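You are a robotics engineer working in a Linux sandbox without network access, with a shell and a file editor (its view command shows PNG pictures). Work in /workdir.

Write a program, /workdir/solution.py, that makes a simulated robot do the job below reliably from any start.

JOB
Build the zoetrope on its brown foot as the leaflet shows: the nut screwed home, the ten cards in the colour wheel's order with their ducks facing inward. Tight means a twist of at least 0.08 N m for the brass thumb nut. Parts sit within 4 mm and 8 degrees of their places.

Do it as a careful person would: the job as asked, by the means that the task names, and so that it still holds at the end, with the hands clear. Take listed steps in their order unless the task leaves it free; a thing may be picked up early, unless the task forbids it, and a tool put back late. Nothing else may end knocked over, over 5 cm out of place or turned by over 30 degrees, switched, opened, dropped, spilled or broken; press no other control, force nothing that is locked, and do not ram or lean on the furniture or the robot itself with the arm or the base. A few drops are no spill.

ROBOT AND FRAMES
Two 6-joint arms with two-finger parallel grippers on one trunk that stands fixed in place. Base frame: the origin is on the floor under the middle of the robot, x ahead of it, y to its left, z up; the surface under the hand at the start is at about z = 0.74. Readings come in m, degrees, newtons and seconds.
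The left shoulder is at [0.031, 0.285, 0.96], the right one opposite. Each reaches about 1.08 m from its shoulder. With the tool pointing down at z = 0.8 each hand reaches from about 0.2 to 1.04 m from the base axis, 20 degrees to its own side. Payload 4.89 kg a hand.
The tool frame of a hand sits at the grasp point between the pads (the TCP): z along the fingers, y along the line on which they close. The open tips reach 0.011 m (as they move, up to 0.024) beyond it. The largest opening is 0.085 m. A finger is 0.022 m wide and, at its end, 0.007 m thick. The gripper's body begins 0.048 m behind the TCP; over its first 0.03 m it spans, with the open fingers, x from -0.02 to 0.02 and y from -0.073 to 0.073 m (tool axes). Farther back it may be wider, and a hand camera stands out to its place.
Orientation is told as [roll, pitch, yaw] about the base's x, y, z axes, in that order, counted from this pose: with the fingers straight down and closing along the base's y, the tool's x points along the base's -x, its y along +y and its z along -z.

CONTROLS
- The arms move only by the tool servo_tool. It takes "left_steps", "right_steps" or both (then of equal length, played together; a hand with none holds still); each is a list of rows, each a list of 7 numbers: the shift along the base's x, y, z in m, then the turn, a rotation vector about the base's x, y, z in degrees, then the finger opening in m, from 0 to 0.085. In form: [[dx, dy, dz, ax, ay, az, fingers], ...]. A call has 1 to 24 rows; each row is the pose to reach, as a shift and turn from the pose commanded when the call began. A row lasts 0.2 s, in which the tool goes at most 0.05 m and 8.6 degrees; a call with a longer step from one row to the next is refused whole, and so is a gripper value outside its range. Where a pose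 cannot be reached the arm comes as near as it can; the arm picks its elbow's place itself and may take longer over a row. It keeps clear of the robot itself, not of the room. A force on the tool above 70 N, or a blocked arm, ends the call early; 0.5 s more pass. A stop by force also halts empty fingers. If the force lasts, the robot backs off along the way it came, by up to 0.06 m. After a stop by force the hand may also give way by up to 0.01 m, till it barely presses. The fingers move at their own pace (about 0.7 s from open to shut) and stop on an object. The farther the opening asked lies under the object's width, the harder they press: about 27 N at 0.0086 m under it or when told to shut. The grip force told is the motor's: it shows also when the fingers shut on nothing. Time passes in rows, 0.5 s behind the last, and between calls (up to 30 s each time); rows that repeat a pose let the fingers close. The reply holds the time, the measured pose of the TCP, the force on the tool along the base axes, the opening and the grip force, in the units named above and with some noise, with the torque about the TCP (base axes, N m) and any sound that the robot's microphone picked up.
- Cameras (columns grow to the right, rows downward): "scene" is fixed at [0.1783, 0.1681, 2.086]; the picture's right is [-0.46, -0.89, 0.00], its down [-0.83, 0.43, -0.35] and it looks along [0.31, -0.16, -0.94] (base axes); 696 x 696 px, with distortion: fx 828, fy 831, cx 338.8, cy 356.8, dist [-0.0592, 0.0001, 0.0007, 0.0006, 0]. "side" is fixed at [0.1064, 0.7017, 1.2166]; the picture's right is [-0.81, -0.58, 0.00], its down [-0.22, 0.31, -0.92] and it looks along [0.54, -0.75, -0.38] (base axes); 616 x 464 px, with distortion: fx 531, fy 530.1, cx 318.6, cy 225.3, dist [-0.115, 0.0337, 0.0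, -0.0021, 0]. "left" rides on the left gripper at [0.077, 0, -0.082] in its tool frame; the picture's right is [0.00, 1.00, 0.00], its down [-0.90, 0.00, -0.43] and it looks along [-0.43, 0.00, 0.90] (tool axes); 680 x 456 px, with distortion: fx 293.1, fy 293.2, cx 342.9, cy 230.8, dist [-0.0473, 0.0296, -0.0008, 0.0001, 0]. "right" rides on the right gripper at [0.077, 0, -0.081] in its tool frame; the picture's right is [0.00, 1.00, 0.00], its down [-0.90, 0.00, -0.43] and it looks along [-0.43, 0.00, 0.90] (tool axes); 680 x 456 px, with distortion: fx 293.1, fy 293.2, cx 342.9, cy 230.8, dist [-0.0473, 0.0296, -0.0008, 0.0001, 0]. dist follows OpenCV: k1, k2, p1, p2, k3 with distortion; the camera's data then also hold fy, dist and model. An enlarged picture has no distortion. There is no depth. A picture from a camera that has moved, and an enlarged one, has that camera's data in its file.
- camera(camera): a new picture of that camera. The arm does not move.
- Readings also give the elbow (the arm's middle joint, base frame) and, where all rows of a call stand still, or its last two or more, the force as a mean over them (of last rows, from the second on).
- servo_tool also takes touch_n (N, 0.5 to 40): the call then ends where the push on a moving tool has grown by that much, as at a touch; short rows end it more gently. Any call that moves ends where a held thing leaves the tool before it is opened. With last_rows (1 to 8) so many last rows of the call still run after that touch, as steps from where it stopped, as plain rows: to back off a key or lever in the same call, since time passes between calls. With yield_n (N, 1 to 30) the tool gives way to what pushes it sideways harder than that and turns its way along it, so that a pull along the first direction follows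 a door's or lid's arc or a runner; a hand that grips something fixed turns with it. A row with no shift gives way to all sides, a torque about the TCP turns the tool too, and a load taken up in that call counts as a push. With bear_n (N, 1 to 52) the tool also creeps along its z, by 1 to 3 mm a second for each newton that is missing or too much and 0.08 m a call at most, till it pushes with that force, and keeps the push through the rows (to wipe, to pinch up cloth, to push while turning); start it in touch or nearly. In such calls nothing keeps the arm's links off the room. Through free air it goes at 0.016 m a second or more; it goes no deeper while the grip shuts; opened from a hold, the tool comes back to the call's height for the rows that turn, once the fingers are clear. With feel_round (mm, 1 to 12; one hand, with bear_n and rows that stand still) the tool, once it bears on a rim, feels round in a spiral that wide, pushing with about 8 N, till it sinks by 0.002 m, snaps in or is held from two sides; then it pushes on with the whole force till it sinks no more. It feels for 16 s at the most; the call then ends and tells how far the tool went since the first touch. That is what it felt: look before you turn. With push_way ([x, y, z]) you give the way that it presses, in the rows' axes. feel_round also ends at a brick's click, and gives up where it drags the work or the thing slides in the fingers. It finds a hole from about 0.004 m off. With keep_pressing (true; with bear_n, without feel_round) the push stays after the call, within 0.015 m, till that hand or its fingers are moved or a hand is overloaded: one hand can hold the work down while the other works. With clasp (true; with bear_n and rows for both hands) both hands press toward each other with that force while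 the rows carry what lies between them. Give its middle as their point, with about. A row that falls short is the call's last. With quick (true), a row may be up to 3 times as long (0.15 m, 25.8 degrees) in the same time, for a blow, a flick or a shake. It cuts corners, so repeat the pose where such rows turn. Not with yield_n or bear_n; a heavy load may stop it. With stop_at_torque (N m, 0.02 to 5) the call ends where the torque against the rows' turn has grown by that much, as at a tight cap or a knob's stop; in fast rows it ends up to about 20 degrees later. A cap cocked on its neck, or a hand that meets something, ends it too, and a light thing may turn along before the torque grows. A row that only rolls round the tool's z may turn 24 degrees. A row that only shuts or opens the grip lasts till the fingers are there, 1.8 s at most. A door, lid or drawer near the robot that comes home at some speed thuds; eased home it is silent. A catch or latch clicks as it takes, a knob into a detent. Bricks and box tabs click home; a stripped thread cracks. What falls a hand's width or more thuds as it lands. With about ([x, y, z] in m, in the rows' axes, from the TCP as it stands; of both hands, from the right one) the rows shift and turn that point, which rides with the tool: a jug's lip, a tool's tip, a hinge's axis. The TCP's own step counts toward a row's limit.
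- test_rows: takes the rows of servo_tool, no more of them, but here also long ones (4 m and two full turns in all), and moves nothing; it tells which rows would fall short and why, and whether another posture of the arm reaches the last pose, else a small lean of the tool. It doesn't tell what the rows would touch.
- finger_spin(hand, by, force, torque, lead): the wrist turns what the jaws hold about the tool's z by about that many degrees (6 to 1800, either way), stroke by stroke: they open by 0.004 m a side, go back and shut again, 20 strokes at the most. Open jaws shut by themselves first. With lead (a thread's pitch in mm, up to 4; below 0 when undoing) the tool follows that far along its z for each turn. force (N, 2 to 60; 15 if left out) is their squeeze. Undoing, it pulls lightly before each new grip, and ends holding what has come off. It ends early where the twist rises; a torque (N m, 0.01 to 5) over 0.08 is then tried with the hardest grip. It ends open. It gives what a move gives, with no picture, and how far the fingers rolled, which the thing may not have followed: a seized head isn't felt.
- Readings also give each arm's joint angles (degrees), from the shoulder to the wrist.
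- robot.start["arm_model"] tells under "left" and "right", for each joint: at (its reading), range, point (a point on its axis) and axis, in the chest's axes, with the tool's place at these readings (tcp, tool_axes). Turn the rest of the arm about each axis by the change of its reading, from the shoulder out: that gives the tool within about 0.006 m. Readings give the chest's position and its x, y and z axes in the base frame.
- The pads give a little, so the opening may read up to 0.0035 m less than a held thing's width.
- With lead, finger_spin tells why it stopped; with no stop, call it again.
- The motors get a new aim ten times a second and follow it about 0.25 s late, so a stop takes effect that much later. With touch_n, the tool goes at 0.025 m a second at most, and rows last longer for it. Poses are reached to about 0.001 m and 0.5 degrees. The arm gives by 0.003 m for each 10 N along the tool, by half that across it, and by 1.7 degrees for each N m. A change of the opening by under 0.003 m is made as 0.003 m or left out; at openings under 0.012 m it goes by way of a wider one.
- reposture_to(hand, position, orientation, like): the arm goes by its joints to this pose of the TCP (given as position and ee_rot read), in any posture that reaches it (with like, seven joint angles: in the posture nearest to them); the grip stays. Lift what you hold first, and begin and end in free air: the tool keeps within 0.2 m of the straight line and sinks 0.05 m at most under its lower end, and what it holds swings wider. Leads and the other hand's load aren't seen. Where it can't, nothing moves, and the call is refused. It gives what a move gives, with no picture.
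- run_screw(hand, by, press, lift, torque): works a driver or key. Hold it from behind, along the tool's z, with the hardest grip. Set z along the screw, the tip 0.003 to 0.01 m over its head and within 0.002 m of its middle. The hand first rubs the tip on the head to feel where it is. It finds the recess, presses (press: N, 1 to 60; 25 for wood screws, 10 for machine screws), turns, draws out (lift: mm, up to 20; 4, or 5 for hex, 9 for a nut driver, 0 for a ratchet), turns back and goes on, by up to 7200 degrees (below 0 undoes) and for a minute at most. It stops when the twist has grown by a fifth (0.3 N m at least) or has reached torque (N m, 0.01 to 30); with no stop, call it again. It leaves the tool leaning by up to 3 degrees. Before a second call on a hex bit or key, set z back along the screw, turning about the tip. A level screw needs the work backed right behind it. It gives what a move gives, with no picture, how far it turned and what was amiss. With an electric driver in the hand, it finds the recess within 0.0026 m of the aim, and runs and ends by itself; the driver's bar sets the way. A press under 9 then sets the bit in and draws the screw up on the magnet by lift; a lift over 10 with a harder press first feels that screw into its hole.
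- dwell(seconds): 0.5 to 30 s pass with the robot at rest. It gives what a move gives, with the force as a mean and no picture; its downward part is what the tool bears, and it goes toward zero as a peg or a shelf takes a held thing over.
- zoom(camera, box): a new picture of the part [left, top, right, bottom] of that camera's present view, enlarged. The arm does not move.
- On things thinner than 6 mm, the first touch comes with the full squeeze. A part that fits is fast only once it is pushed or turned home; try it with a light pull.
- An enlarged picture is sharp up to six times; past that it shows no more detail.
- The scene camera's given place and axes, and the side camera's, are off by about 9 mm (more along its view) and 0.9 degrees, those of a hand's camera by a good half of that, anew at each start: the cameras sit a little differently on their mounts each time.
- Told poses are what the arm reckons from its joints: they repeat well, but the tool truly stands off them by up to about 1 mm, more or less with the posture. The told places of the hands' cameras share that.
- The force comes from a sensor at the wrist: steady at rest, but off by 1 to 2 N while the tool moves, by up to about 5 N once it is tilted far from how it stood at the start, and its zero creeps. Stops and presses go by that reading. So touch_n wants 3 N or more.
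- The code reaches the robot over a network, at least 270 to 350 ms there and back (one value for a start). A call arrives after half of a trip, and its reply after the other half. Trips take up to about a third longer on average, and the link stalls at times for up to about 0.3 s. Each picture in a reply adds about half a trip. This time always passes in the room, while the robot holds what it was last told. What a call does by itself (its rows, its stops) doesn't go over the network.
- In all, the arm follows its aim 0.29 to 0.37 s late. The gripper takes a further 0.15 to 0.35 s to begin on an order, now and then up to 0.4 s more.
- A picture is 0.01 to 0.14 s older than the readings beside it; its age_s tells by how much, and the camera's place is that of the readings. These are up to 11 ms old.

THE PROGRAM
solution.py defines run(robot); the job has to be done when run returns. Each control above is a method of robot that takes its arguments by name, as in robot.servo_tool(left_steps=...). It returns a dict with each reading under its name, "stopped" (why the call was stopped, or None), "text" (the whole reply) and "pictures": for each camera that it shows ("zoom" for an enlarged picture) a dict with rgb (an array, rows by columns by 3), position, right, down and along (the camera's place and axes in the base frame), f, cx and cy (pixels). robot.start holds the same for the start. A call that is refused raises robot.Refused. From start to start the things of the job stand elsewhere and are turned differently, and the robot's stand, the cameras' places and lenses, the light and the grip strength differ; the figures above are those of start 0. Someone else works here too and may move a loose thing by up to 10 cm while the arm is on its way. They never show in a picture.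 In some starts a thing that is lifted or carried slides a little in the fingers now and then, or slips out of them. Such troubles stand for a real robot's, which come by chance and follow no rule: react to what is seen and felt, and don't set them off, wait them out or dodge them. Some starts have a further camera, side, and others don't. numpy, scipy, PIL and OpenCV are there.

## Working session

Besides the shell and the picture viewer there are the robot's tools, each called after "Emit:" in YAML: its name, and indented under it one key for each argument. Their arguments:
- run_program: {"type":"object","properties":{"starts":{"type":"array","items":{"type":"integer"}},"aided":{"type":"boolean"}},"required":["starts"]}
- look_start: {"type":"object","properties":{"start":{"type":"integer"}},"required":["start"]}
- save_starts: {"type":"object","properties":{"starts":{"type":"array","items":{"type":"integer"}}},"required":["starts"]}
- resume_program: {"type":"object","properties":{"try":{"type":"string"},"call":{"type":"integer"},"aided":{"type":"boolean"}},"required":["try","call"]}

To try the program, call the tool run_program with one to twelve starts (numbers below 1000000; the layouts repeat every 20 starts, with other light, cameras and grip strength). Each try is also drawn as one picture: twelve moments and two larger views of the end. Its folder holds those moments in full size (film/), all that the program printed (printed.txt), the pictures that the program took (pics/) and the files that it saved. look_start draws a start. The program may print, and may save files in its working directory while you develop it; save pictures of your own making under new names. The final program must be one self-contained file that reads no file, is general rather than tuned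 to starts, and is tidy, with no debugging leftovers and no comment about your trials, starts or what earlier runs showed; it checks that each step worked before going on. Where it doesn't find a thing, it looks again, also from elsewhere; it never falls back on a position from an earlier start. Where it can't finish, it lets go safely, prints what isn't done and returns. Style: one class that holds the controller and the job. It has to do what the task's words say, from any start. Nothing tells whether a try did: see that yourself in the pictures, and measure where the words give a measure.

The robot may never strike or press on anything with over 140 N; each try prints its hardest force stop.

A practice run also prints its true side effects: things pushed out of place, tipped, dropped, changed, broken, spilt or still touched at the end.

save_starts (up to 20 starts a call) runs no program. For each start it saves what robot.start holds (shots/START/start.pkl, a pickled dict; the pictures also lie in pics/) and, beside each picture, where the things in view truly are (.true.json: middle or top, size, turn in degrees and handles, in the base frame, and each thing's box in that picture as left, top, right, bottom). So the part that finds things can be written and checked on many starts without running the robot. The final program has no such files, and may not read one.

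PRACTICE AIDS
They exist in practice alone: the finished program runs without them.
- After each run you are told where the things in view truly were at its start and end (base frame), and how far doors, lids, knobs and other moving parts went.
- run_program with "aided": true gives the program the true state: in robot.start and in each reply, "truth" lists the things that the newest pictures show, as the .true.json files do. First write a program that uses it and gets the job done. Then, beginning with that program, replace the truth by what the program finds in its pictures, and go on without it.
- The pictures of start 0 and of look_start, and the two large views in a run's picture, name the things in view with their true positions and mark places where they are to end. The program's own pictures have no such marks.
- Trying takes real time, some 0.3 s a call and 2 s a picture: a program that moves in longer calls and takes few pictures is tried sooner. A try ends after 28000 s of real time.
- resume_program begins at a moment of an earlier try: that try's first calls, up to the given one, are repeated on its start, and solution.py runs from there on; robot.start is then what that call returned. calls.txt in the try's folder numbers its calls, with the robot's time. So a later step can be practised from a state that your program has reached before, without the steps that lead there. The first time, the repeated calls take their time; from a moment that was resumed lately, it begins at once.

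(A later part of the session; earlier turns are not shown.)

```bash
cd /workdir/dev; cat src/b_robot.py
```

```text
# ---------------------------------------------------------------- the gripper's shape

def tip_reach(opening):
    """How far the fingertips reach beyond the tool point."""
    return float(np.interp(opening, [0.025, 0.04, 0.055, 0.07, 0.085], [0.0245, 0.0233, 0.0208, 0.017, 0.0112]))


def top_grip(depth=CARD_PINCH, yaw=0.0):
    """The tool pose, in a card's frame, that pinches its upper end so deep."""
    return tool_pose([0, 0, CARD_HEIGHT - depth + tip_reach(0)], yaw)


def finger_boxes(opening):
    """Boxes round the fingers and their links: lower and upper corner in the tool's frame."""
    tip, inner = tip_reach(opening), opening / 2
    one_side = [((-0.011, inner, tip - 0.040), (0.011, inner + 0.008, tip)),
                ((-0.011, inner, tip - 0.040), (0.011, inner + 0.015, tip - 0.008)),
                ((-0.018, inner, tip - 0.055), (0.018, inner + 0.024, tip - 0.032)),
                ((-0.020, 0.0, -0.080), (0.020, 0.5 * inner + 0.052, tip - 0.052))]
    return [np.sort(np.array(box) * [1, side, 1], 0) for box in one_side for side in (-1, 1)]


def box_corners(box):
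    return np.array([[x, y, z] for x in box[:, 0] for y in box[:, 1] for z in box[:, 2]])


def other_hand(hand):
    return HANDS[1 - HANDS.index(hand)]


def thickness_of(name):
    """How thick a part is where it is gripped; a card may also be taken by its width or its length."""
    flat = {"band": BAND_OUTER - BAND_INNER, "card": CARD_THICKNESS, "width": CARD_WIDTH, "length": CARD_HEIGHT}
    return flat.get(name) or 2 * PARTS[name].radius


def opening_for(name):
    special = {"band": 0.024, "card": 0.018, "width": 0.046, "length": 0.08}
    return special.get(name) or thickness_of(name) + 0.016


def squeeze_for(name):
    """The opening to ask for in a grip; edge to edge, a card is squeezed only lightly."""
    return thickness_of(name) - 0.0035 if name in ("width", "length") else 0.0


def grips(name, place):
    """The tool poses in which a part can be taken, each with a cost."""
    tip = tip_reach(0)
    if name == "band":
        wall = np.array([(BAND_OUTER + BAND_INNER) / 2, 0, BAND_HEIGHT - BAND_PINCH + tip])
        return [(place @ pose(rotation=turn(way)) @ tool_pose(wall, yaw), 0.0)
                for way in range(0, 360, 10) for yaw in (-90, 90)]
    options = []
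    for lean in (0,) if name == "disc" else (0, -8, -16, -24):
        corner = 0.011 * np.sin(np.radians(abs(lean)))
        reach = tool_pose([1.2 * corner, 0, max(PARTS[name].pinch, corner + 0.0005)], pitch=lean) @ pose([0, 0, -tip])
        options += [(place @ pose(rotation=turn(yaw)) @ reach, 0.04 * abs(lean) + 0.3 * (lean != 0))
                    for yaw in range(0, 360, 15)]
    return options


def edge_grips(name, middle, angles, shares):
    """The tool poses that take a card by its width or length, each with a cost.

    At an angle of 90 degrees the tool stands square on the card; shares tell where along the edges it grips.
    The fingertips go past the card; where what it lies on is in their way, the tool leans so that their corners bite.
    """
    frame = middle if name == "width" else middle @ pose(rotation=turn(pitch=90))
    half, tip = (CARD_WIDTH + CARD_HEIGHT - thickness_of(name)) / 2, tip_reach(opening_for(name))
    edge = apply(frame, spread(half, 0.001)[:, None] * UP)
    tips = np.vstack([box_corners(box) for box in finger_boxes(opening_for(name))[:2]])
    options = []
    for angle, share, yaw in product(angles, shares, (90, -90)):
        tool = frame @ pose(share * half * UP, turn(roll=angle)) @ tool_pose([0, 0, tip - 0.008], yaw)
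        if tilt_of(tool) < 133:
            continue
        corners = apply(tool, tips)
        gap = min(0, (corners[:, 2] - terrain(corners, True)).min() / -tool[2, 2])
        local = apply(inverse(tool @ pose(gap * UP)), edge)
        depths = np.where(np.abs(local[:, 0]) < 0.011, tip - local[:, 2], -1)
        deep = (depths > 0.004).sum() > 4
        if deep or abs(wrap(angle, 90)) > 12 and depths.max() > -0.0005 and 3 < depths.argmax() < len(edge) - 4:
            options.append((tool @ pose(min(0, gap + 0.0012) * UP), 0.02 * (180 - tilt_of(tool)) + 0.5 * (not deep)))
    return options


def face_grips(middle, spins, yaws, shares, slants):
    """The tool poses that pinch a card's faces over an edge, each with a cost; at no spin that edge is the top."""
    options = []
    for spin, yaw, share, slant, depth in product(spins, yaws, shares, slants, (CARD_PINCH, 0.02, 0.015, 0.011)):
        along, up = (CARD_HEIGHT, CARD_WIDTH) if spin % 180 else (CARD_WIDTH, CARD_HEIGHT)
        tips = pose(rotation=turn(pitch=spin)) @ pose([share * (along / 2 - 0.011), 0, up / 2 - depth], turn(pitch=slant))
        options.append((middle @ tips @ tool_pose(tip_reach(0) * UP, yaw), 0.01 / depth + 0.02 * abs(slant)))
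    return options


def between_pads(held):
    """A round part's pose in the tool's frame once the pads have centred and squared it."""
    axis = held[:3, 2] * [1, 0, 1] / np.hypot(held[0, 2], held[2, 2])
    return pose(held[:3, 3] * [1, 0, 1], np.c_[np.cross([0, 1.0, 0], axis), [0, 1, 0], axis])


def slot_pose(drum, way):
    """The pose for a card in the slot nearest to this bearing: duck inward, leaning in a little."""
    step = 36 * round((way - bearing(drum[:3, 0])) / 36)
    return drum @ pose(rotation=turn(step)) @ SLOT @ pose(rotation=turn(roll=-2.3)) @ inverse(PIVOT)


class Zoetrope:
    """The controller of both arms and the job."""

    def __init__(self, robot):
        self.robot = robot
        self.state = robot.start
        self.grid = grid_outline()
        self.opening = {hand: WIDE for hand in HANDS}
        self.told_mount = {hand: inverse(self.told_tool(hand)) @ make_view(robot.start["pictures"][hand]).told
                           for hand in HANDS}
        self.mount = dict(self.told_mount)
        self.gains = {hand: np.ones(3, np.float32) for hand in HANDS}
        self.board = {}
        self.held = {hand: None for hand in HANDS}
        self.load = {}
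        self.survey = []
        self.axis = FOOT_PLACE.copy()
        self.likely = {}
        self.loose = {}
        self.rack = {}
        self.standing = {}
        self.last_held = None
        self.done = []

    # ------------------------------------------------------------ moving

    def told_tool(self, hand):
        roll, pitch, yaw = self.state[hand + "_ee_rot"]
        return tool_pose(self.state[hand + "_position"], yaw, roll, pitch)

    def tool(self, hand):
        return inverse(self.board[hand]) @ self.told_tool(hand)

    def play(self, hand, path, **options):
        """Runs the tool through poses of the board's frame; returns why it stopped early, if it did."""
        origin = self.told_tool(hand)
        path = [self.board[hand] @ place for place in path]
        for first in range(0, len(path), 24):
            rows = [[*(place[:3, 3] - origin[:3, 3]),
                     *Rotation.from_matrix(place[:3, :3] @ origin[:3, :3].T).as_rotvec(degrees=True),
                     self.opening[hand]] for place in path[first:first + 24]]
            carriers = [carrier for carrier in HANDS if self.loaded(carrier)]
            self.state = self.robot.servo_tool(**{hand + "_steps": np.array(rows).tolist()}, **options)
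            if carriers:
                self.last_held = self.carried(carriers[0])[:3, 3]
            if self.state["stopped"]:
                self.say(hand, 'STOP ' + self.state["stopped"][:110])  #DBG
                return self.state["stopped"]
            origin = path[first:first + 24][-1]
        return None

    def move(self, hand, *goals, step=0.04, settle=1, **options):
        """Goes to each goal in a straight line, turning the wrist the way that keeps within its range."""
        path, here = [], self.tool(hand)
        for goal in goals:
            start, end = (np.r_[place[:3, 3], tool_angles(place)] for place in (here, goal))
            way = end - start
            count = int(max(1, np.ceil(np.linalg.norm(way[:3]) / step), np.ceil(np.linalg.norm(way[3:]) / 7.5)))
            path += [tool_pose(row[:3], *row[3:]) for row in np.linspace(start, end, count + 1)[1:]]
            here = goal
        return self.play(hand, path + path[-1:] * settle, **options)

    def set_fingers(self, hand, opening):
        self.opening[hand] = opening
        self.held[hand] = None
        self.state = self.robot.servo_tool(**{hand + "_steps": [[0, 0, 0, 0, 0, 0, opening]] * 2})

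    def width(self, hand):
        return self.state[hand + "_grip_width"]

    def holds(self, hand, name):
        """Whether the fingers press on something as thick as this."""
        least = thickness_of(name) - 0.001 if squeeze_for(name) else max(thickness_of(name) - 0.0045, 0.0012)
        return least < self.width(hand) < thickness_of(name) + 0.003 and self.state[hand + "_finger_force"] > 2.5

    def loaded(self, hand):
        """Whether a hand still holds what it took."""
        return self.held[hand] is not None and self.holds(hand, self.load[hand])

    def carried(self, hand):
        """The pose of the thing in a hand."""
        return self.tool(hand) @ self.held[hand]

    def rise(self, hand, height):
        """The present tool pose, raised to at least this height."""
        here = self.tool(hand)
        return shifted(here, UP * max(0, height - here[2, 3]))

    def posture(self, hand, tool):
        """How much farther from its shoulder the arm could put this tool pose, and how its wrist is twisted there."""
        told = self.board[hand] @ tool
        wrist = told[:3, 3] - 0.242 * told[:3, 2] - [0.06, 0.42 * SIDE[hand], 0.96]
        offset = np.degrees(np.arcsin(0.134 / max(np.hypot(*wrist[:2]), 0.2)))
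        across = heading(bearing(wrist) + SIDE[hand] * offset + 90)
        link = np.cross(told[:3, 2], across)
        link /= np.linalg.norm(link)
        yaw = tool_angles(tool)[0]
        return (0.817 - np.linalg.norm(wrist + 0.134 * SIDE[hand] * across - 0.1 * link),
                yaw - wrap(yaw - bearing(-link @ told[:3, :3])))

    def spare_reach(self, hand, tool):
        return self.posture(hand, tool)[0]

    def twist(self, hand, tool):
        return abs(self.posture(hand, tool)[1])

    def within_reach(self, hand, tool):
        """The same pose, drawn toward the shoulder as far as it needs."""
        shoulder = apply(inverse(self.board[hand]), [0.06, 0.42 * SIDE[hand], 0])
        inward = (shoulder - tool[:3, 3]) * [1, 1, 0]
        while self.spare_reach(hand, tool) < 0.015:
            tool = shifted(tool, 0.005 * inward / np.linalg.norm(inward))
        return tool

    def park(self, hand):
        self.move(hand, self.within_reach(hand, self.rise(hand, 0.18)),
                  tool_pose([-0.1, 0.3 * SIDE[hand], 0.23]), settle=0)

    def travel(self, hand, goal, height=0.16, apart=0.26, **options):
        """Goes up to a clear height, over to the goal and down to it, with the other arm out of the way."""
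        if np.linalg.norm((self.tool(other_hand(hand)) - goal)[:2, 3]) < apart:
            self.make_room(other_hand(hand), goal)
        over = shifted(goal, UP * max(0, height - goal[2, 3]))
        return self.move(hand, self.within_reach(hand, self.rise(hand, height)),
                         self.within_reach(hand, over), goal, **options)

    def make_room(self, hand, place):
        y = SIDE[hand] * max(0.3, SIDE[hand] * place[1, 3] + 0.3)
        self.move(hand, self.within_reach(hand, self.rise(hand, 0.18)), tool_pose([-0.1, y, 0.23]), settle=0)

    def viewpoint(self, hand, camera, yaw=0.0, roll=0.0, pitch=0.0):
        """The tool pose that puts the hand's camera at this place."""
        tool = tool_pose((0, 0, 0), yaw, roll, pitch)
        return shifted(tool, camera - apply(tool, self.mount[hand][:3, 3]))

    # ------------------------------------------------------------ looking

    def snap(self, hand, part=None):
        """A balanced picture from a hand's camera, or a part of its view, with its pose in the board's frame."""
        view = make_view(self.robot.zoom(camera=hand, box=part or [0, 0, 680, 456])["pictures"]["zoom"])
        view.tool = inverse(self.board[hand]) @ view.told @ inverse(self.told_mount[hand])
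        view.pose = view.tool @ self.mount[hand]
        view.hidden = np.zeros(view.rgb.shape[:2], np.float32)
        for box in finger_boxes(self.state[hand + "_grip_width"]):
            corners = np.clip(project(view, apply(view.tool, box_corners(box))), -9999, 9999)
            cv2.fillConvexPoly(view.hidden, cv2.convexHull(corners.astype(np.int32)), 1.0)
        gains = None if part else balance(view)
        if gains is not None:
            self.gains[hand] = gains.astype(np.float32)
        view.rgb *= self.gains[hand]
        return view

    def register(self, hand, view, reaches=(0.004, 0.002, 0.001)):
        """Corrects a view's pose, and with it the board's place for this arm, by the mat's grid."""
        slack = reaches[0] * np.array([1, 1, 1, 100, 100, 100])
        change, agree, _ = fit_outline([view], self.grid, np.eye(4), slack, reaches, find_lines)
        if agree < 100:
            return False
        view.pose, view.tool = inverse(change) @ view.pose, inverse(change) @ view.tool
        self.board[hand] = self.board[hand] @ change
        return True

    def look(self, hand):
        view = self.snap(hand)
        self.register(hand, view)
        return view

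    def close_up(self, hand, view, point, half):
        """An enlarged picture of what lies within half of a point of the view just taken."""
        size = np.clip(half * view.f / ((point - view.pose[:3, 3]) @ view.pose[:3, 2]) / 228, 1 / 6, 1)
        size = size * np.array([340, 228])
        middle = np.clip(project(view, point), size, [680, 456] - size)
        return self.snap(hand, np.r_[middle - size, middle + size].astype(int).tolist())

    # ------------------------------------------------------------ board and cameras

    def rough_board(self, views):
        """The pose of the mat-sized rectangle that holds the most blue."""
        step, best = 0.005, (-np.inf, None)
        flat = plane_points(np.zeros(3), (0.65, 0.85), step)
        for yaw in range(-44, 45, 2):
            frame = pose([0.7, 0, 0.74 + BOARD_THICKNESS], turn(yaw))
            points = apply(frame, flat)
            blue = sum(np.nan_to_num((blueness(sample(view.rgb, project(view, points))) > 0.1) * 1.0)
                       for view in views)
            score = cv2.blur(blue, tuple(int(2 * half / step) | 1 for half in MAT[::-1]))
            if score.max() > best[0]:
                best = score.max(), frame @ pose(flat.reshape(-1, 3)[score.argmax()])
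        return best[1]

    def lock_on_grid(self, hand, view):
        """Finds the grid from a rough guess, and the right cell of it by the mat's rim."""
        fits = [fit_outline([view], self.grid, pose([x, y, 0]), [0.02, 0.02, 0.01, 1, 1, 3],
                            (0.02, 0.012, 0.006, 0.002), find_lines)
                for x in (0, -0.017, 0.017) for y in (0, -0.017, 0.017)]
        change, agree, _ = max(fits, key=lambda fit: fit[1])
        if agree < 150:
            return False
        flat = plane_points(np.zeros(3), MAT + 0.1, 0.005)
        pixels = project(view, apply(change, flat))
        blue = (blueness(sample(view.rgb, pixels, 0.0)) > 0.1) - 0.1
        blue *= in_sight(view, pixels)
        cells = [CELL * (i, j) for i in (0, -1, 1) for j in (0, -1, 1, -2, 2)]
        cell = max(cells, key=lambda shift: blue[(np.abs(flat[..., :2] - shift) < MAT).all(-1)].sum())
        change = change @ pose([*cell, 0])
        view.pose, view.tool = inverse(change) @ view.pose, inverse(change) @ view.tool
        self.board[hand] = self.board[hand] @ change
        return self.register(hand, view)

    def calibrate(self, hand):
        """Finds the board, and how the camera truly sits on the hand, from views with the wrist turned."""
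        side = SIDE[hand]
        for x, y in ((-0.02, 0.2), (-0.08, 0.15), (0.02, 0.25)):
            self.move(hand, self.within_reach(hand, tool_pose([x, y * side, 0.27])))
            views = [self.snap(hand)]
            if self.lock_on_grid(hand, views[0]):
                break
        else:
            raise RuntimeError("the mat's grid was not found")
        self.survey.append(views[0])
        views = []
        middle = self.within_reach(hand, tool_pose([-0.03, 0.09 * side, 0.2]))[:3, 3]
        for angles in ((0, 0, 0), (0, 22, 0), (0, -22, 0), (100 * side, 0, 0), (-100 * side, 0, 0)):
            self.move(hand, tool_pose(middle, *angles), settle=2)
            view = self.snap(hand)
            if self.register(hand, view, (0.018, 0.01, 0.004, 0.002, 0.001)):
                views.append(view)
                if len(views) > 2:
                    self.solve_mount(hand, views)
        if len(views) < 4:
            raise RuntimeError(f"the {hand} camera could not be calibrated")
        self.survey += views

    def solve_mount(self, hand, views):
        tools = [view.told @ inverse(self.told_mount[hand]) for view in views]
        board = self.board[hand]

        def misses(change):
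            mount, frame = self.told_mount[hand] @ motion(change[:6]), board @ motion(change[6:])
            errors = [six_of(inverse(frame @ view.pose) @ tool @ mount) for tool, view in zip(tools, views)]
            return np.r_[(np.array(errors) / np.repeat([0.0003, 0.001], 3)).ravel(), change[:6] / 0.01]

        fit = least_squares(misses, np.zeros(12), x_scale=0.001, loss="soft_l1")
        self.mount[hand] = self.told_mount[hand] @ motion(fit.x[:6])
        self.board[hand] = board @ motion(fit.x[6:])

    def set_up(self):
        pictures = self.robot.start["pictures"]
        board = self.rough_board([make_view(pictures[name]) for name in ("left", "right", "scene")])
        self.board = {hand: board for hand in HANDS}
        self.park("right")
        for hand in HANDS:
            self.calibrate(hand)
            self.park(hand)

    def say(self, hand, *text):  #DBG
        t = self.tool(hand); l = self.state  #DBG
        print('[%d %.0fs]' % (getattr(self.robot, 'k', 0), l['time_s']), hand[0], *text, '| tcp', (t[:3, 3] * 1000).round(1), tool_angles(t).round(1), 'F', l[hand + '_wrist_force'], 'w', l[hand + '_grip_width'])  #DBG
```

```bash
cd /workdir/dev; sed -n 1,390p src/c_job.py
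```

```text
    # ------------------------------------------------------------ finding things

    def sweep(self):
        """Fresh views of the whole board and the table round it."""
        self.survey = []
        for hand in HANDS:
            self.opening[hand] = WIDE
            for x, y in ((0.09, 0.22), (0.06, 0.04), (-0.1, 0.08), (-0.1, 0.3)):
                self.travel(hand, self.within_reach(hand, tool_pose([x, y * SIDE[hand], 0.23])))
                self.survey.append(self.look(hand))
        self.take_stock()

    def take_stock(self):
        """Notes where the loose parts seem to lie, so as to keep clear of them."""
        self.likely = {name: candidates(self.survey, name, "disc" in self.done)[:3]
                       for name in (*PARTS, "band") if name not in self.done}
        self.loose = {name: pose(points[0]) for name, points in self.likely.items() if points}

    def fit_part(self, hand, view, name, point):
        if name == "band":
            return fit_band([view], pose(point), [0.01, 0.01, 0.008, 8, 8, 1e-3])
        if name == "disc":
            return fit_disc(self.close_up(hand, view, point, 0.1), pose(point), [0.015, 0.015, 0.008, 8, 8, 20])
        shifts = spread(0.004, 0.001)
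        return fit_ring(self.close_up(hand, view, point, 0.03), name, pose(point),
                        [0.003, 0.003, 0.0002, 0.1, 0.1, 1e-3], raster(shifts, shifts, 0, 0, 0, 0))

    def measure(self, hand, name, near):
        """The pose of a loose part that the hand's camera sees at a place or in its neighbourhood, or None."""
        view = self.look(hand)
        fits = [self.fit_part(hand, view, name, near)]
        if fits[0][2] < 0.7:
            fits += [self.fit_part(hand, view, name, point)
                     for point in candidates([view], name, "disc" in self.done, near, (0.2, 0.2))[:2]]
        place, _, share = best_of(fits)
        self.say(hand, 'measure', name, (place[:3, 3] * 1000).round(1), 'tilt %.1f share %.2f' % (tilt_of(place), share), np.round([f[2] for f in fits], 2))  #DBG
        return place if share > 0.42 else None

    def find(self, name):
        """Looks closely at the likely places of a part; surveys the board afresh if it is at none."""
        for attempt in range(3):
            if attempt:
                self.sweep()
            for point in self.likely[name][:3 if attempt else 1]:
                hand = "left" if point[1] > 0 else "right"
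                self.opening[hand] = WIDE
                self.travel(hand, self.within_reach(hand, tool_pose([*point[:2] + [0.02, 0], 0.16])))
                place = self.measure(hand, name, point)
                if place is not None:
                    return place
        raise RuntimeError(f"the {name} was not found")

    def look_down_axis(self, hand, height, pitch=0.0):
        """A view from straight over the spindle."""
        def strain(tool):
            return (abs(tool_angles(tool)[0] - now) + 1e4 * max(0, 0.02 - self.spare_reach(hand, tool))
                    + 1e3 * (self.twist(hand, tool) > 160))

        now = tool_angles(self.tool(hand))[0]
        self.opening[hand] = WIDE
        self.travel(hand, min((self.viewpoint(hand, self.axis + height * UP, yaw, 0, pitch)
                               for yaw in range(-150, 151, 15)), key=strain), settle=2)
        return self.look(hand)

    def view_spindle(self, hand):
        """Measures where the spindle stands; returns the view down it and a close-up."""
        view = self.look_down_axis(hand, 0.235)
        near = self.close_up(hand, view, self.axis + TIP * UP, 0.022)
        rim, shifts = circle(TIP_RADIUS, 0, 36), spread(0.003, 0.0002)
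        start = best_guess(near, rim, pose(self.axis + TIP * UP) @ raster(shifts, shifts, 0, 0, 0, 0), 0.0003)
        tip, _, share = fit_outline([near], rim, start, [0.001, 0.001, 1e-5, 0.01, 0.01, 0.01], (0.0004, 0.0003),
                                    edge_finder(least=0.02))
        self.say(hand, 'spindle', (tip[:3, 3] * 1000).round(2), 'share %.2f' % share)  #DBG
        if share > 0.35:
            self.axis = tip[:3, 3] * [1, 1, 0]
        return view, near

    def watch_from(self, hand):
        """A view down on the drum from a hand's own side."""
        self.opening[hand] = WIDE
        camera = self.axis + [-0.02, 0.2 * SIDE[hand], 0.33]
        self.travel(hand, self.within_reach(hand, self.viewpoint(hand, camera, 0, -20 * SIDE[hand], 0)),
                    settle=3, apart=0.15)
        return self.look(hand)

    # ------------------------------------------------------------ picking things up

    def other_cards(self):
        """The poses of the middles of the cards that stand in the rack and in the drum."""
        drum = [pose(self.axis + DRUM * UP, turn(way)) @ SLOT @ inverse(PIVOT) for way in self.standing]
        return [place @ CARD_MIDDLE for place in (*self.rack.values(), *drum)]

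    def obstacles(self, skip=None):
        """Points on everything that stands on or beside the board."""
        def wall(points, top, bottom=-0.017):
            return np.vstack([points * [1, 1, 0] + z * UP for z in np.arange(top, bottom, -0.007)])

        def post(place, radius, *heights):
            return wall(circle(radius, 0, int(radius * 900) + 6)[:, :3] + place, *heights)

        def fence(corners, top):
            return wall(np.vstack([segment(a, b, 0.006)[:, :3] for a, b in zip(corners, corners[1:])]), top)

        (x0, y0), (x1, y1) = RACK_CORNERS
        card = np.array([[-0.02, 0, 0], [0.02, 0, 0]])
        points = [fence([(x0, y0, 0), (x0, y1, 0), (x1, y1, 0), (x1, y0, 0), (x0, y0, 0)], RACK_TOP - 0.004),
                  fence([(-0.2, 0.445, 0), (0.2, 0.445, 0)], 0.08), post(self.axis, 0.004, TIP),
                  post(self.axis, FOOT_RADIUS, FOOT_TOP), post(self.axis, 0.066, 0.01)]
        points += [post(np.r_[peg, 0], 0.003, 0.008) for peg in PEGS]
        points += [fence(apply(middle, card), middle[2, 3] + CARD_HEIGHT / 2) for middle in self.other_cards()]
        points += [segment((0.19 + 0.577 * z, -0.21, z), (0.19 + 0.577 * z, 0.21, z), 0.01)[:, :3]
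                   for z in np.arange(0, 0.24, 0.012)]
        if "disc" in self.done:
            points += [post(self.axis, radius, DRUM + RIM, DRUM) for radius in (0.057, 0.068, DISC_RADIUS)]
            points.append(post(self.axis, PARTS["disc"].radius, TIP))
        for name, place in self.loose.items():
            if name in ("band", "disc") and name not in (*self.done, skip):
                points += [post(place[:3, 3], radius, BAND_HEIGHT + 0.012) for radius in (0.03, DISC_RADIUS)]
            if name in PARTS and name not in (*self.done, skip):
                points.append(post(place[:3, 3], PARTS[name].radius, place[2, 3] + PARTS[name].height))
        return np.vstack(points)

    def clearance(self, hand, tool, opening, points):
        """The least distance from the gripper and its camera to these points, or from all but its fingers to the board."""
        camera = self.mount[hand][:3, 3]
        boxes = np.array(finger_boxes(opening) + [[(-0.042, -0.05, -0.28), (0.042, 0.05, -0.075)],
                                                  [camera - (0.04, 0.025, 0.03), camera + (0.022, 0.025, 0.016)]])
        corners = apply(tool, np.vstack([box_corners(box) for box in boxes[4:]]))
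        local = apply(inverse(tool), points)[:, None]
        gaps = np.linalg.norm(np.maximum(np.maximum(boxes[:, 0] - local, local - boxes[:, 1]), 0), axis=-1)
        return min(gaps.min(), (corners[:, 2] - terrain(corners, False)).min())

    def plan_grip(self, name, options, hands=HANDS, best=None):
        """Of tool poses with their costs, the one with the most room and reach to spare; else the best so far."""
        points = self.obstacles(name)
        if options:
            points = points[np.argsort(np.linalg.norm(points - options[0][0][:3, 3], axis=1))[:4000]]
        for hand, (tool, cost) in product(hands, options):
            hover = tool @ pose([0, 0, -0.06])
            spare, twist = min(self.spare_reach(hand, tool), self.spare_reach(hand, hover)), self.twist(hand, tool)
            cost += 0.003 * twist + 10 * max(0, 0.05 - spare) - 3 * SIDE[hand] * tool[1, 3]
            if spare < 0.01 or twist > 150 or abs(tool_angles(tool)[0]) > 165 or best and cost > best.cost:
                continue
            room = self.clearance(hand, tool, opening_for(name), points)
            sight = np.linspace(apply(tool, [0, 0, 0.012]), apply(hover, self.mount[hand][:3, 3]), 16)
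            cost += 300 * max(0, 0.012 - room) + 3000 * max(0, 0.002 - room)
            cost += 100 * max(0, 0.016 - np.linalg.norm(points[:, None] - sight, axis=-1).min()) * (name in self.loose)
            if not best or cost < best.cost:
                best = SimpleNamespace(name=name, hand=hand, tool=tool, cost=cost, room=room)
        if best and best.name == name: print('plan', name, len(options), best and (best.hand, tool_angles(best.tool).round(), 'cost %.2f clear %.1f spare %.0f' % (best.cost, 1000 * best.room, 1000 * self.spare_reach(best.hand, best.tool))))  #DBG
        return best

    def grip(self, hand, name, place, tool):
        """Feels its way down to the tool pose and shuts the fingers; False, and backs off, if that takes nothing."""
        if not self.move(hand, tool, step=0.005, touch_n=5) and self.tool(hand)[2, 3] > tool[2, 3] + 0.0006:
            self.move(hand, tool, touch_n=5)
        if np.linalg.norm((self.tool(hand) - tool)[:3, 3]) < (0.006 if squeeze_for(name) else 0.003):
            self.set_fingers(hand, squeeze_for(name))
            self.say(hand, 'gripped', name)  #DBG
            if self.holds(hand, name):
                self.held[hand], self.load[hand] = inverse(self.tool(hand)) @ place, name
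                return True
            self.set_fingers(hand, opening_for(name))
        self.move(hand, tool @ pose([0, 0, -0.06]))
        return False

    def pick(self, name, caught=None):
        """Takes a loose part, or one that is caught at a known place; returns the hand that holds it, or None."""
        place = self.find(name) if caught is None else caught
        for _ in range(4):
            plan = self.plan_grip(name, grips(name, place))
            if plan is None:
                raise RuntimeError(f"the {name} lies out of reach")
            hand, tool = plan.hand, plan.tool
            self.opening[hand] = opening_for(name)
            self.travel(hand, shifted(tool, 0.06 * UP), max(0.16, tool[2, 3] + 0.06), settle=2)
            seen = self.measure(hand, name, place[:3, 3]) if caught is None else caught
            if seen is None:
                return None
            shift, place = (seen - place)[:3, 3], seen
            if np.linalg.norm(shift) < 0.004:
                if not self.grip(hand, name, place, shifted(tool, shift * [1, 1, 0.5])):
                    return None
                self.move(hand, shifted(self.tool(hand), 0.025 * UP), step=0.008, settle=0)
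                return hand
        return None

    def bring(self, hand, held, goal, drop=0.006, tolerance=0.0004, **options):
        """Brings a pose that rides with the tool down to a goal in steps, each correcting what the last one missed."""
        for rest in (drop, drop / 2, 0, 0, 0):
            target = shifted(goal, rest * UP)
            here = self.tool(hand)
            miss = (target - here @ held)[:3, 3]
            if rest == 0 and np.hypot(*miss[:2]) < tolerance and abs(miss[2]) < 0.001:
                break
            wanted = target @ inverse(held)
            if np.linalg.norm(six_of(inverse(here) @ wanted)[3:]) < np.radians(0.7):
                wanted = shifted(here, miss)
            if self.move(hand, wanted, settle=2, **options):
                return False
        self.say(hand, 'brought', ((self.tool(hand) @ held - goal)[:3, 3] * 1000).round(2))  #DBG
        return True

    def level_goal(self, hand, position):
        """A level pose there for a held round part, turned so that the arm is at ease."""
        def strain(goal):
            tool = goal @ inverse(self.held[hand])
            return 0.002 * self.twist(hand, tool) - 10 * min(self.spare_reach(hand, tool), 0.05)

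        return min((pose(position, turn(yaw)) for yaw in range(0, 360, 5)), key=strain)

    def free_spot(self):
        """A clear place on the mat that both hands reach."""
        spots = plane_points(np.array([-0.02, 0.1, 0]), (0.1, 0.16), 0.02).reshape(-1, 3)
        room = np.linalg.norm((spots[:, None] - self.obstacles())[..., :2], axis=-1).min(1)
        reach = [min(self.spare_reach(hand, tool_pose(spot + 0.1 * UP)) for hand in HANDS) for spot in spots]
        return spots[(np.minimum(room, 0.11) + 2 * np.minimum(reach, 0.02)).argmax()]

    def lay_down(self, hand):
        """Sets what a hand holds on a free spot, as flat as the arm can."""
        name, held, spot = self.load[hand], self.held[hand], self.free_spot()
        is_card = name in ("card", "width", "length")
        shape = apply(held, apply(CARD_MIDDLE, card_rim()[:, :3]) if is_card else np.zeros((1, 3)))
        options = []
        for lean, yaw in product(leanings([15, 30, 45]), range(0, 360, 15)):
            tool = pose(rotation=lean @ turn(yaw) @ DOWN)
            points, up = apply(tool, shape), (tool @ held)[2, 1 if is_card else 2]
            options.append((shifted(tool, spot - np.r_[points.mean(0)[:2], points[:, 2].min()]),
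                            0.2 * np.degrees(np.arccos(min(1, max(up, -0.97 * up * is_card))))))
        plan = self.plan_grip(name, options, [hand])
        if plan is None:
            raise RuntimeError("there is no free spot within reach")
        if not self.travel(hand, shifted(plan.tool, 0.02 * UP), 0.21, settle=2):
            self.move(hand, shifted(plan.tool, -0.001 * UP), step=0.003, touch_n=4)
        self.say(hand, 'laid down', (spot * 1000).round())  #DBG
        self.set_fingers(hand, min(self.width(hand) + 0.016, WIDE))
        self.move(hand, self.tool(hand) @ pose([0, 0, -0.06]), step=0.012)

    # ------------------------------------------------------------ parts on the spindle

    def measure_held(self, hand, name):
        """Finds where a ring or the disc sits in the fingers now."""
        view = self.look(hand)
        guess = view.tool @ self.held[hand]
        if name == "disc":
            place, _, share = best_of([fit_disc(view, shifted(guess, -down * UP), [0.005, 0.005, 0.005, 5, 5, 20])
                                       for down in (0, 0.012)])
        else:
            near, shifts = self.close_up(hand, view, apply(guess, PARTS[name].height * UP), 0.03), spread(0.01, 0.001)
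            place, _, share = fit_ring(near, name, guess, [0.005, 0.0004, 0.005, 0.5, 10, 1e-3],
                                       raster(shifts, 0, shifts, 0, spread(20, 5), 0))
        self.say(hand, 'held', name, (six_of(inverse(guess) @ place) * [1e3, 1e3, 1e3, 57.3, 57.3, 57.3]).round(1), 'share %.2f' % share)  #DBG
        if share > 0.3:
            self.held[hand] = inverse(view.tool) @ place

    def put_on_spindle(self, hand, name):
        """Lowers a held part down the spindle and lets go of it there, unless it is lost on the way."""
        def underside():
            return self.carried(hand)[2, 3]

        def go_to(height, step, **options):
            self.move(hand, shifted(self.tool(hand), (height - underside()) * UP), step=step, **options)

        self.held[hand] = between_pads(self.held[hand])
        lowest, passed = (THREAD_START, THREAD_START + 0.0025) if name == "nut" else (PARTS[name].seat, SHOULDER - 0.004)
        for _ in range(4):
            tool = self.level_goal(hand, self.axis + (TIP + 0.02) * UP) @ inverse(self.held[hand])
            self.travel(hand, tool, tool[2, 3], settle=2)
            if not self.holds(hand, name):
                break
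            self.measure_held(hand, name)
            goal = pose(self.axis + (TIP + 0.002) * UP, turn(bearing(self.carried(hand)[:3, 0])))
            if self.bring(hand, self.held[hand], goal, touch_n=4):
                go_to(max(lowest - 0.001, SHOULDER - 0.007), 0.0015, touch_n=4)
                if underside() > passed and self.holds(hand, name):
                    self.play(hand, [self.tool(hand)] * 3, bear_n=5, feel_round=2, push_way=[0, 0, -1])
                    self.say(hand, 'felt %.1f' % (underside() * 1000))  #DBG
            if not self.holds(hand, name):
                break
            if underside() < passed:
                palm = apply(self.tool(hand), [0, 0, -0.044])[2]
                go_to(max(lowest + 0.0005, underside() + TIP - palm), 0.004, touch_n=4)
                self.say(hand, 'lowered %.1f' % (underside() * 1000))  #DBG
                break
            go_to(TIP + 0.02, 0.01)
        else:
            raise RuntimeError(f"the {name} would not go on the spindle")
        self.set_fingers(hand, opening_for(name))
        self.move(hand, self.rise(hand, TIP + 0.04), step=0.02, settle=0)

    def height_on_spindle(self, hand, name):
        """How high a part's underside is on the spindle, or None if it is not on it."""
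        part = PARTS[name]
        view, near = self.view_spindle(hand)
        guess = pose(self.axis + part.seat * UP)
        if name == "disc":
            place, _, share = fit_disc(view, disc_on_axis(view, self.axis), [0.002, 0.002, 0.006, 1, 1, 20])
        else:
            rim, heights = circle(part.radius, part.wall[1]), np.arange(-0.002, TIP + 0.002 - part.seat, 0.001)
            start = best_guess(near, rim, guess @ raster(0, 0, heights, 0, 0, 0), 0.0006)
            place, _, share = fit_outline([near], rim, start, [0.001, 0.001, 0.004, 0.1, 0.1, 1e-3], (0.001, 0.0008),
                                          edge_finder())
            face = project(near, apply(place, circle(0.7 * part.radius, part.height)[:, :3]))
            share *= likeness(sample(near.rgb, face[None], 0.0), name).mean() > 0.25
        self.say(hand, 'on spindle', name, (place[:3, 3] * 1000).round(1), 'tilt %.1f share %.2f' % (tilt_of(place), share))  #DBG
        return place[2, 3] if share > 0.3 else None

    def mount_part(self, name):
        """Puts a part on the spindle, again if it is lost or caught; returns the hand that did it."""
        caught = None
        for _ in range(6):
            hand = self.pick(name, caught)
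            if hand is None:
                continue
            self.put_on_spindle(hand, name)
            height = self.height_on_spindle(hand, name)
            if height is not None and height < (THREAD_START if name == "nut" else PARTS[name].seat) + 0.0035:
                return hand
            caught = None if height is None else pose(self.axis + height * UP)
        raise RuntimeError(f"the {name} could not be mounted")

    def roll(self, hand, degrees, **options):
        """Turns the tool about its own axis."""
        here, count = self.tool(hand), int(abs(degrees) / (12 if options else 22)) + 1
        path = [here @ pose(rotation=turn(angle)) for angle in np.linspace(0, degrees, count + 1)[1:]]
        return self.play(hand, path, **options)

    def tighten(self, hand, zero):
        """Turns the gripped nut on in small steps, bearing down so that the foot stays; True once it is tight."""
        twists = [0.0] * 3
        while len(twists) < 40 and (len(twists) < 14 or np.mean(twists[-6:]) > 0.03):
            self.play(hand, [self.tool(hand) @ pose(rotation=turn(1.7))] * 3, bear_n=8)
            twists.append(self.state[hand + "_ft_torque"][2] - zero)
            if np.mean(twists[-3:]) > NUT_TORQUE or twists[-1] > 1.6 * NUT_TORQUE:
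                self.say(hand, 'tight', np.round(twists[3:], 2))  #DBG
                return True
        self.say(hand, 'not tight', np.round(twists[3:], 2))  #DBG
        return False

    def screw_nut(self, hand):
        """Turns the nut down stroke by stroke until it resists, then tightens it."""
        first = np.clip(-self.posture(hand, tool_pose(self.axis))[1], -35, 35) + STROKE / 2
        grip = tool_pose(self.axis + (THREAD_START + 0.002 + tip_reach(0)) * UP, first)
        self.opening[hand] = 0.036
        self.travel(hand, shifted(grip, 0.02 * UP), grip[2, 3] + 0.02, settle=2)
        self.look(hand)
        resists = tight = False
        for stroke in range(24):
            self.bring(hand, np.eye(4), grip, 0.0 if stroke else 0.006, 0.0007)
            zero = self.state[hand + "_ft_torque"][2]
            self.set_fingers(hand, 0.0)
            gripped = self.holds(hand, "nut")
            if gripped and resists:
                tight, resists = self.tighten(hand, zero), False
            elif gripped:
                resists = self.roll(hand, STROKE, bear_n=5, stop_at_torque=0.06)
            self.set_fingers(hand, 0.036)
            if tight or not gripped:
                break
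            self.roll(hand, tool_angles(self.tool(hand))[0] - first)
        self.move(hand, self.rise(hand, TIP + 0.045), step=0.02, settle=0)
        height = self.height_on_spindle(hand, "nut")
        if not tight or height is None or height > PARTS["nut"].seat + 0.0035:
            raise RuntimeError("the nut could not be screwed home")

    # ------------------------------------------------------------ cards

    def read_rack(self):
        """Notes which card stands where in the rack."""
        for back in (0.1, 0.085, 0.115):
            places, colours = [], []
            self.opening["right"] = WIDE
            for x, ys in RACK_ROWS.items():
                camera = np.array([x - back, RACK_CORNERS[:, 1].mean(), 0.26])
                self.travel("right", self.within_reach("right", self.viewpoint("right", camera)))
                view = self.look("right")
                places += [pose([x, y, RACK_FLOOR], turn(90)) for y in ys]
                colours += [card_colour(view, place, (0.066, 0.068, 0.07)) for place in places[len(colours):]]
            if all(colour is not None for colour in colours):
                names, worst = name_colours(colours, 0)
                print('rack', names, round(worst, 2))  #DBG
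                if worst < 0.45:
                    self.rack = dict(zip(names, places))
                    return
        raise RuntimeError("the cards were not all found in the rack")

    def read_wheel(self):
        """The colours of the wheel, clockwise."""
        radii = np.array([0.026, 0.033, 0.04])[:, None, None]
```

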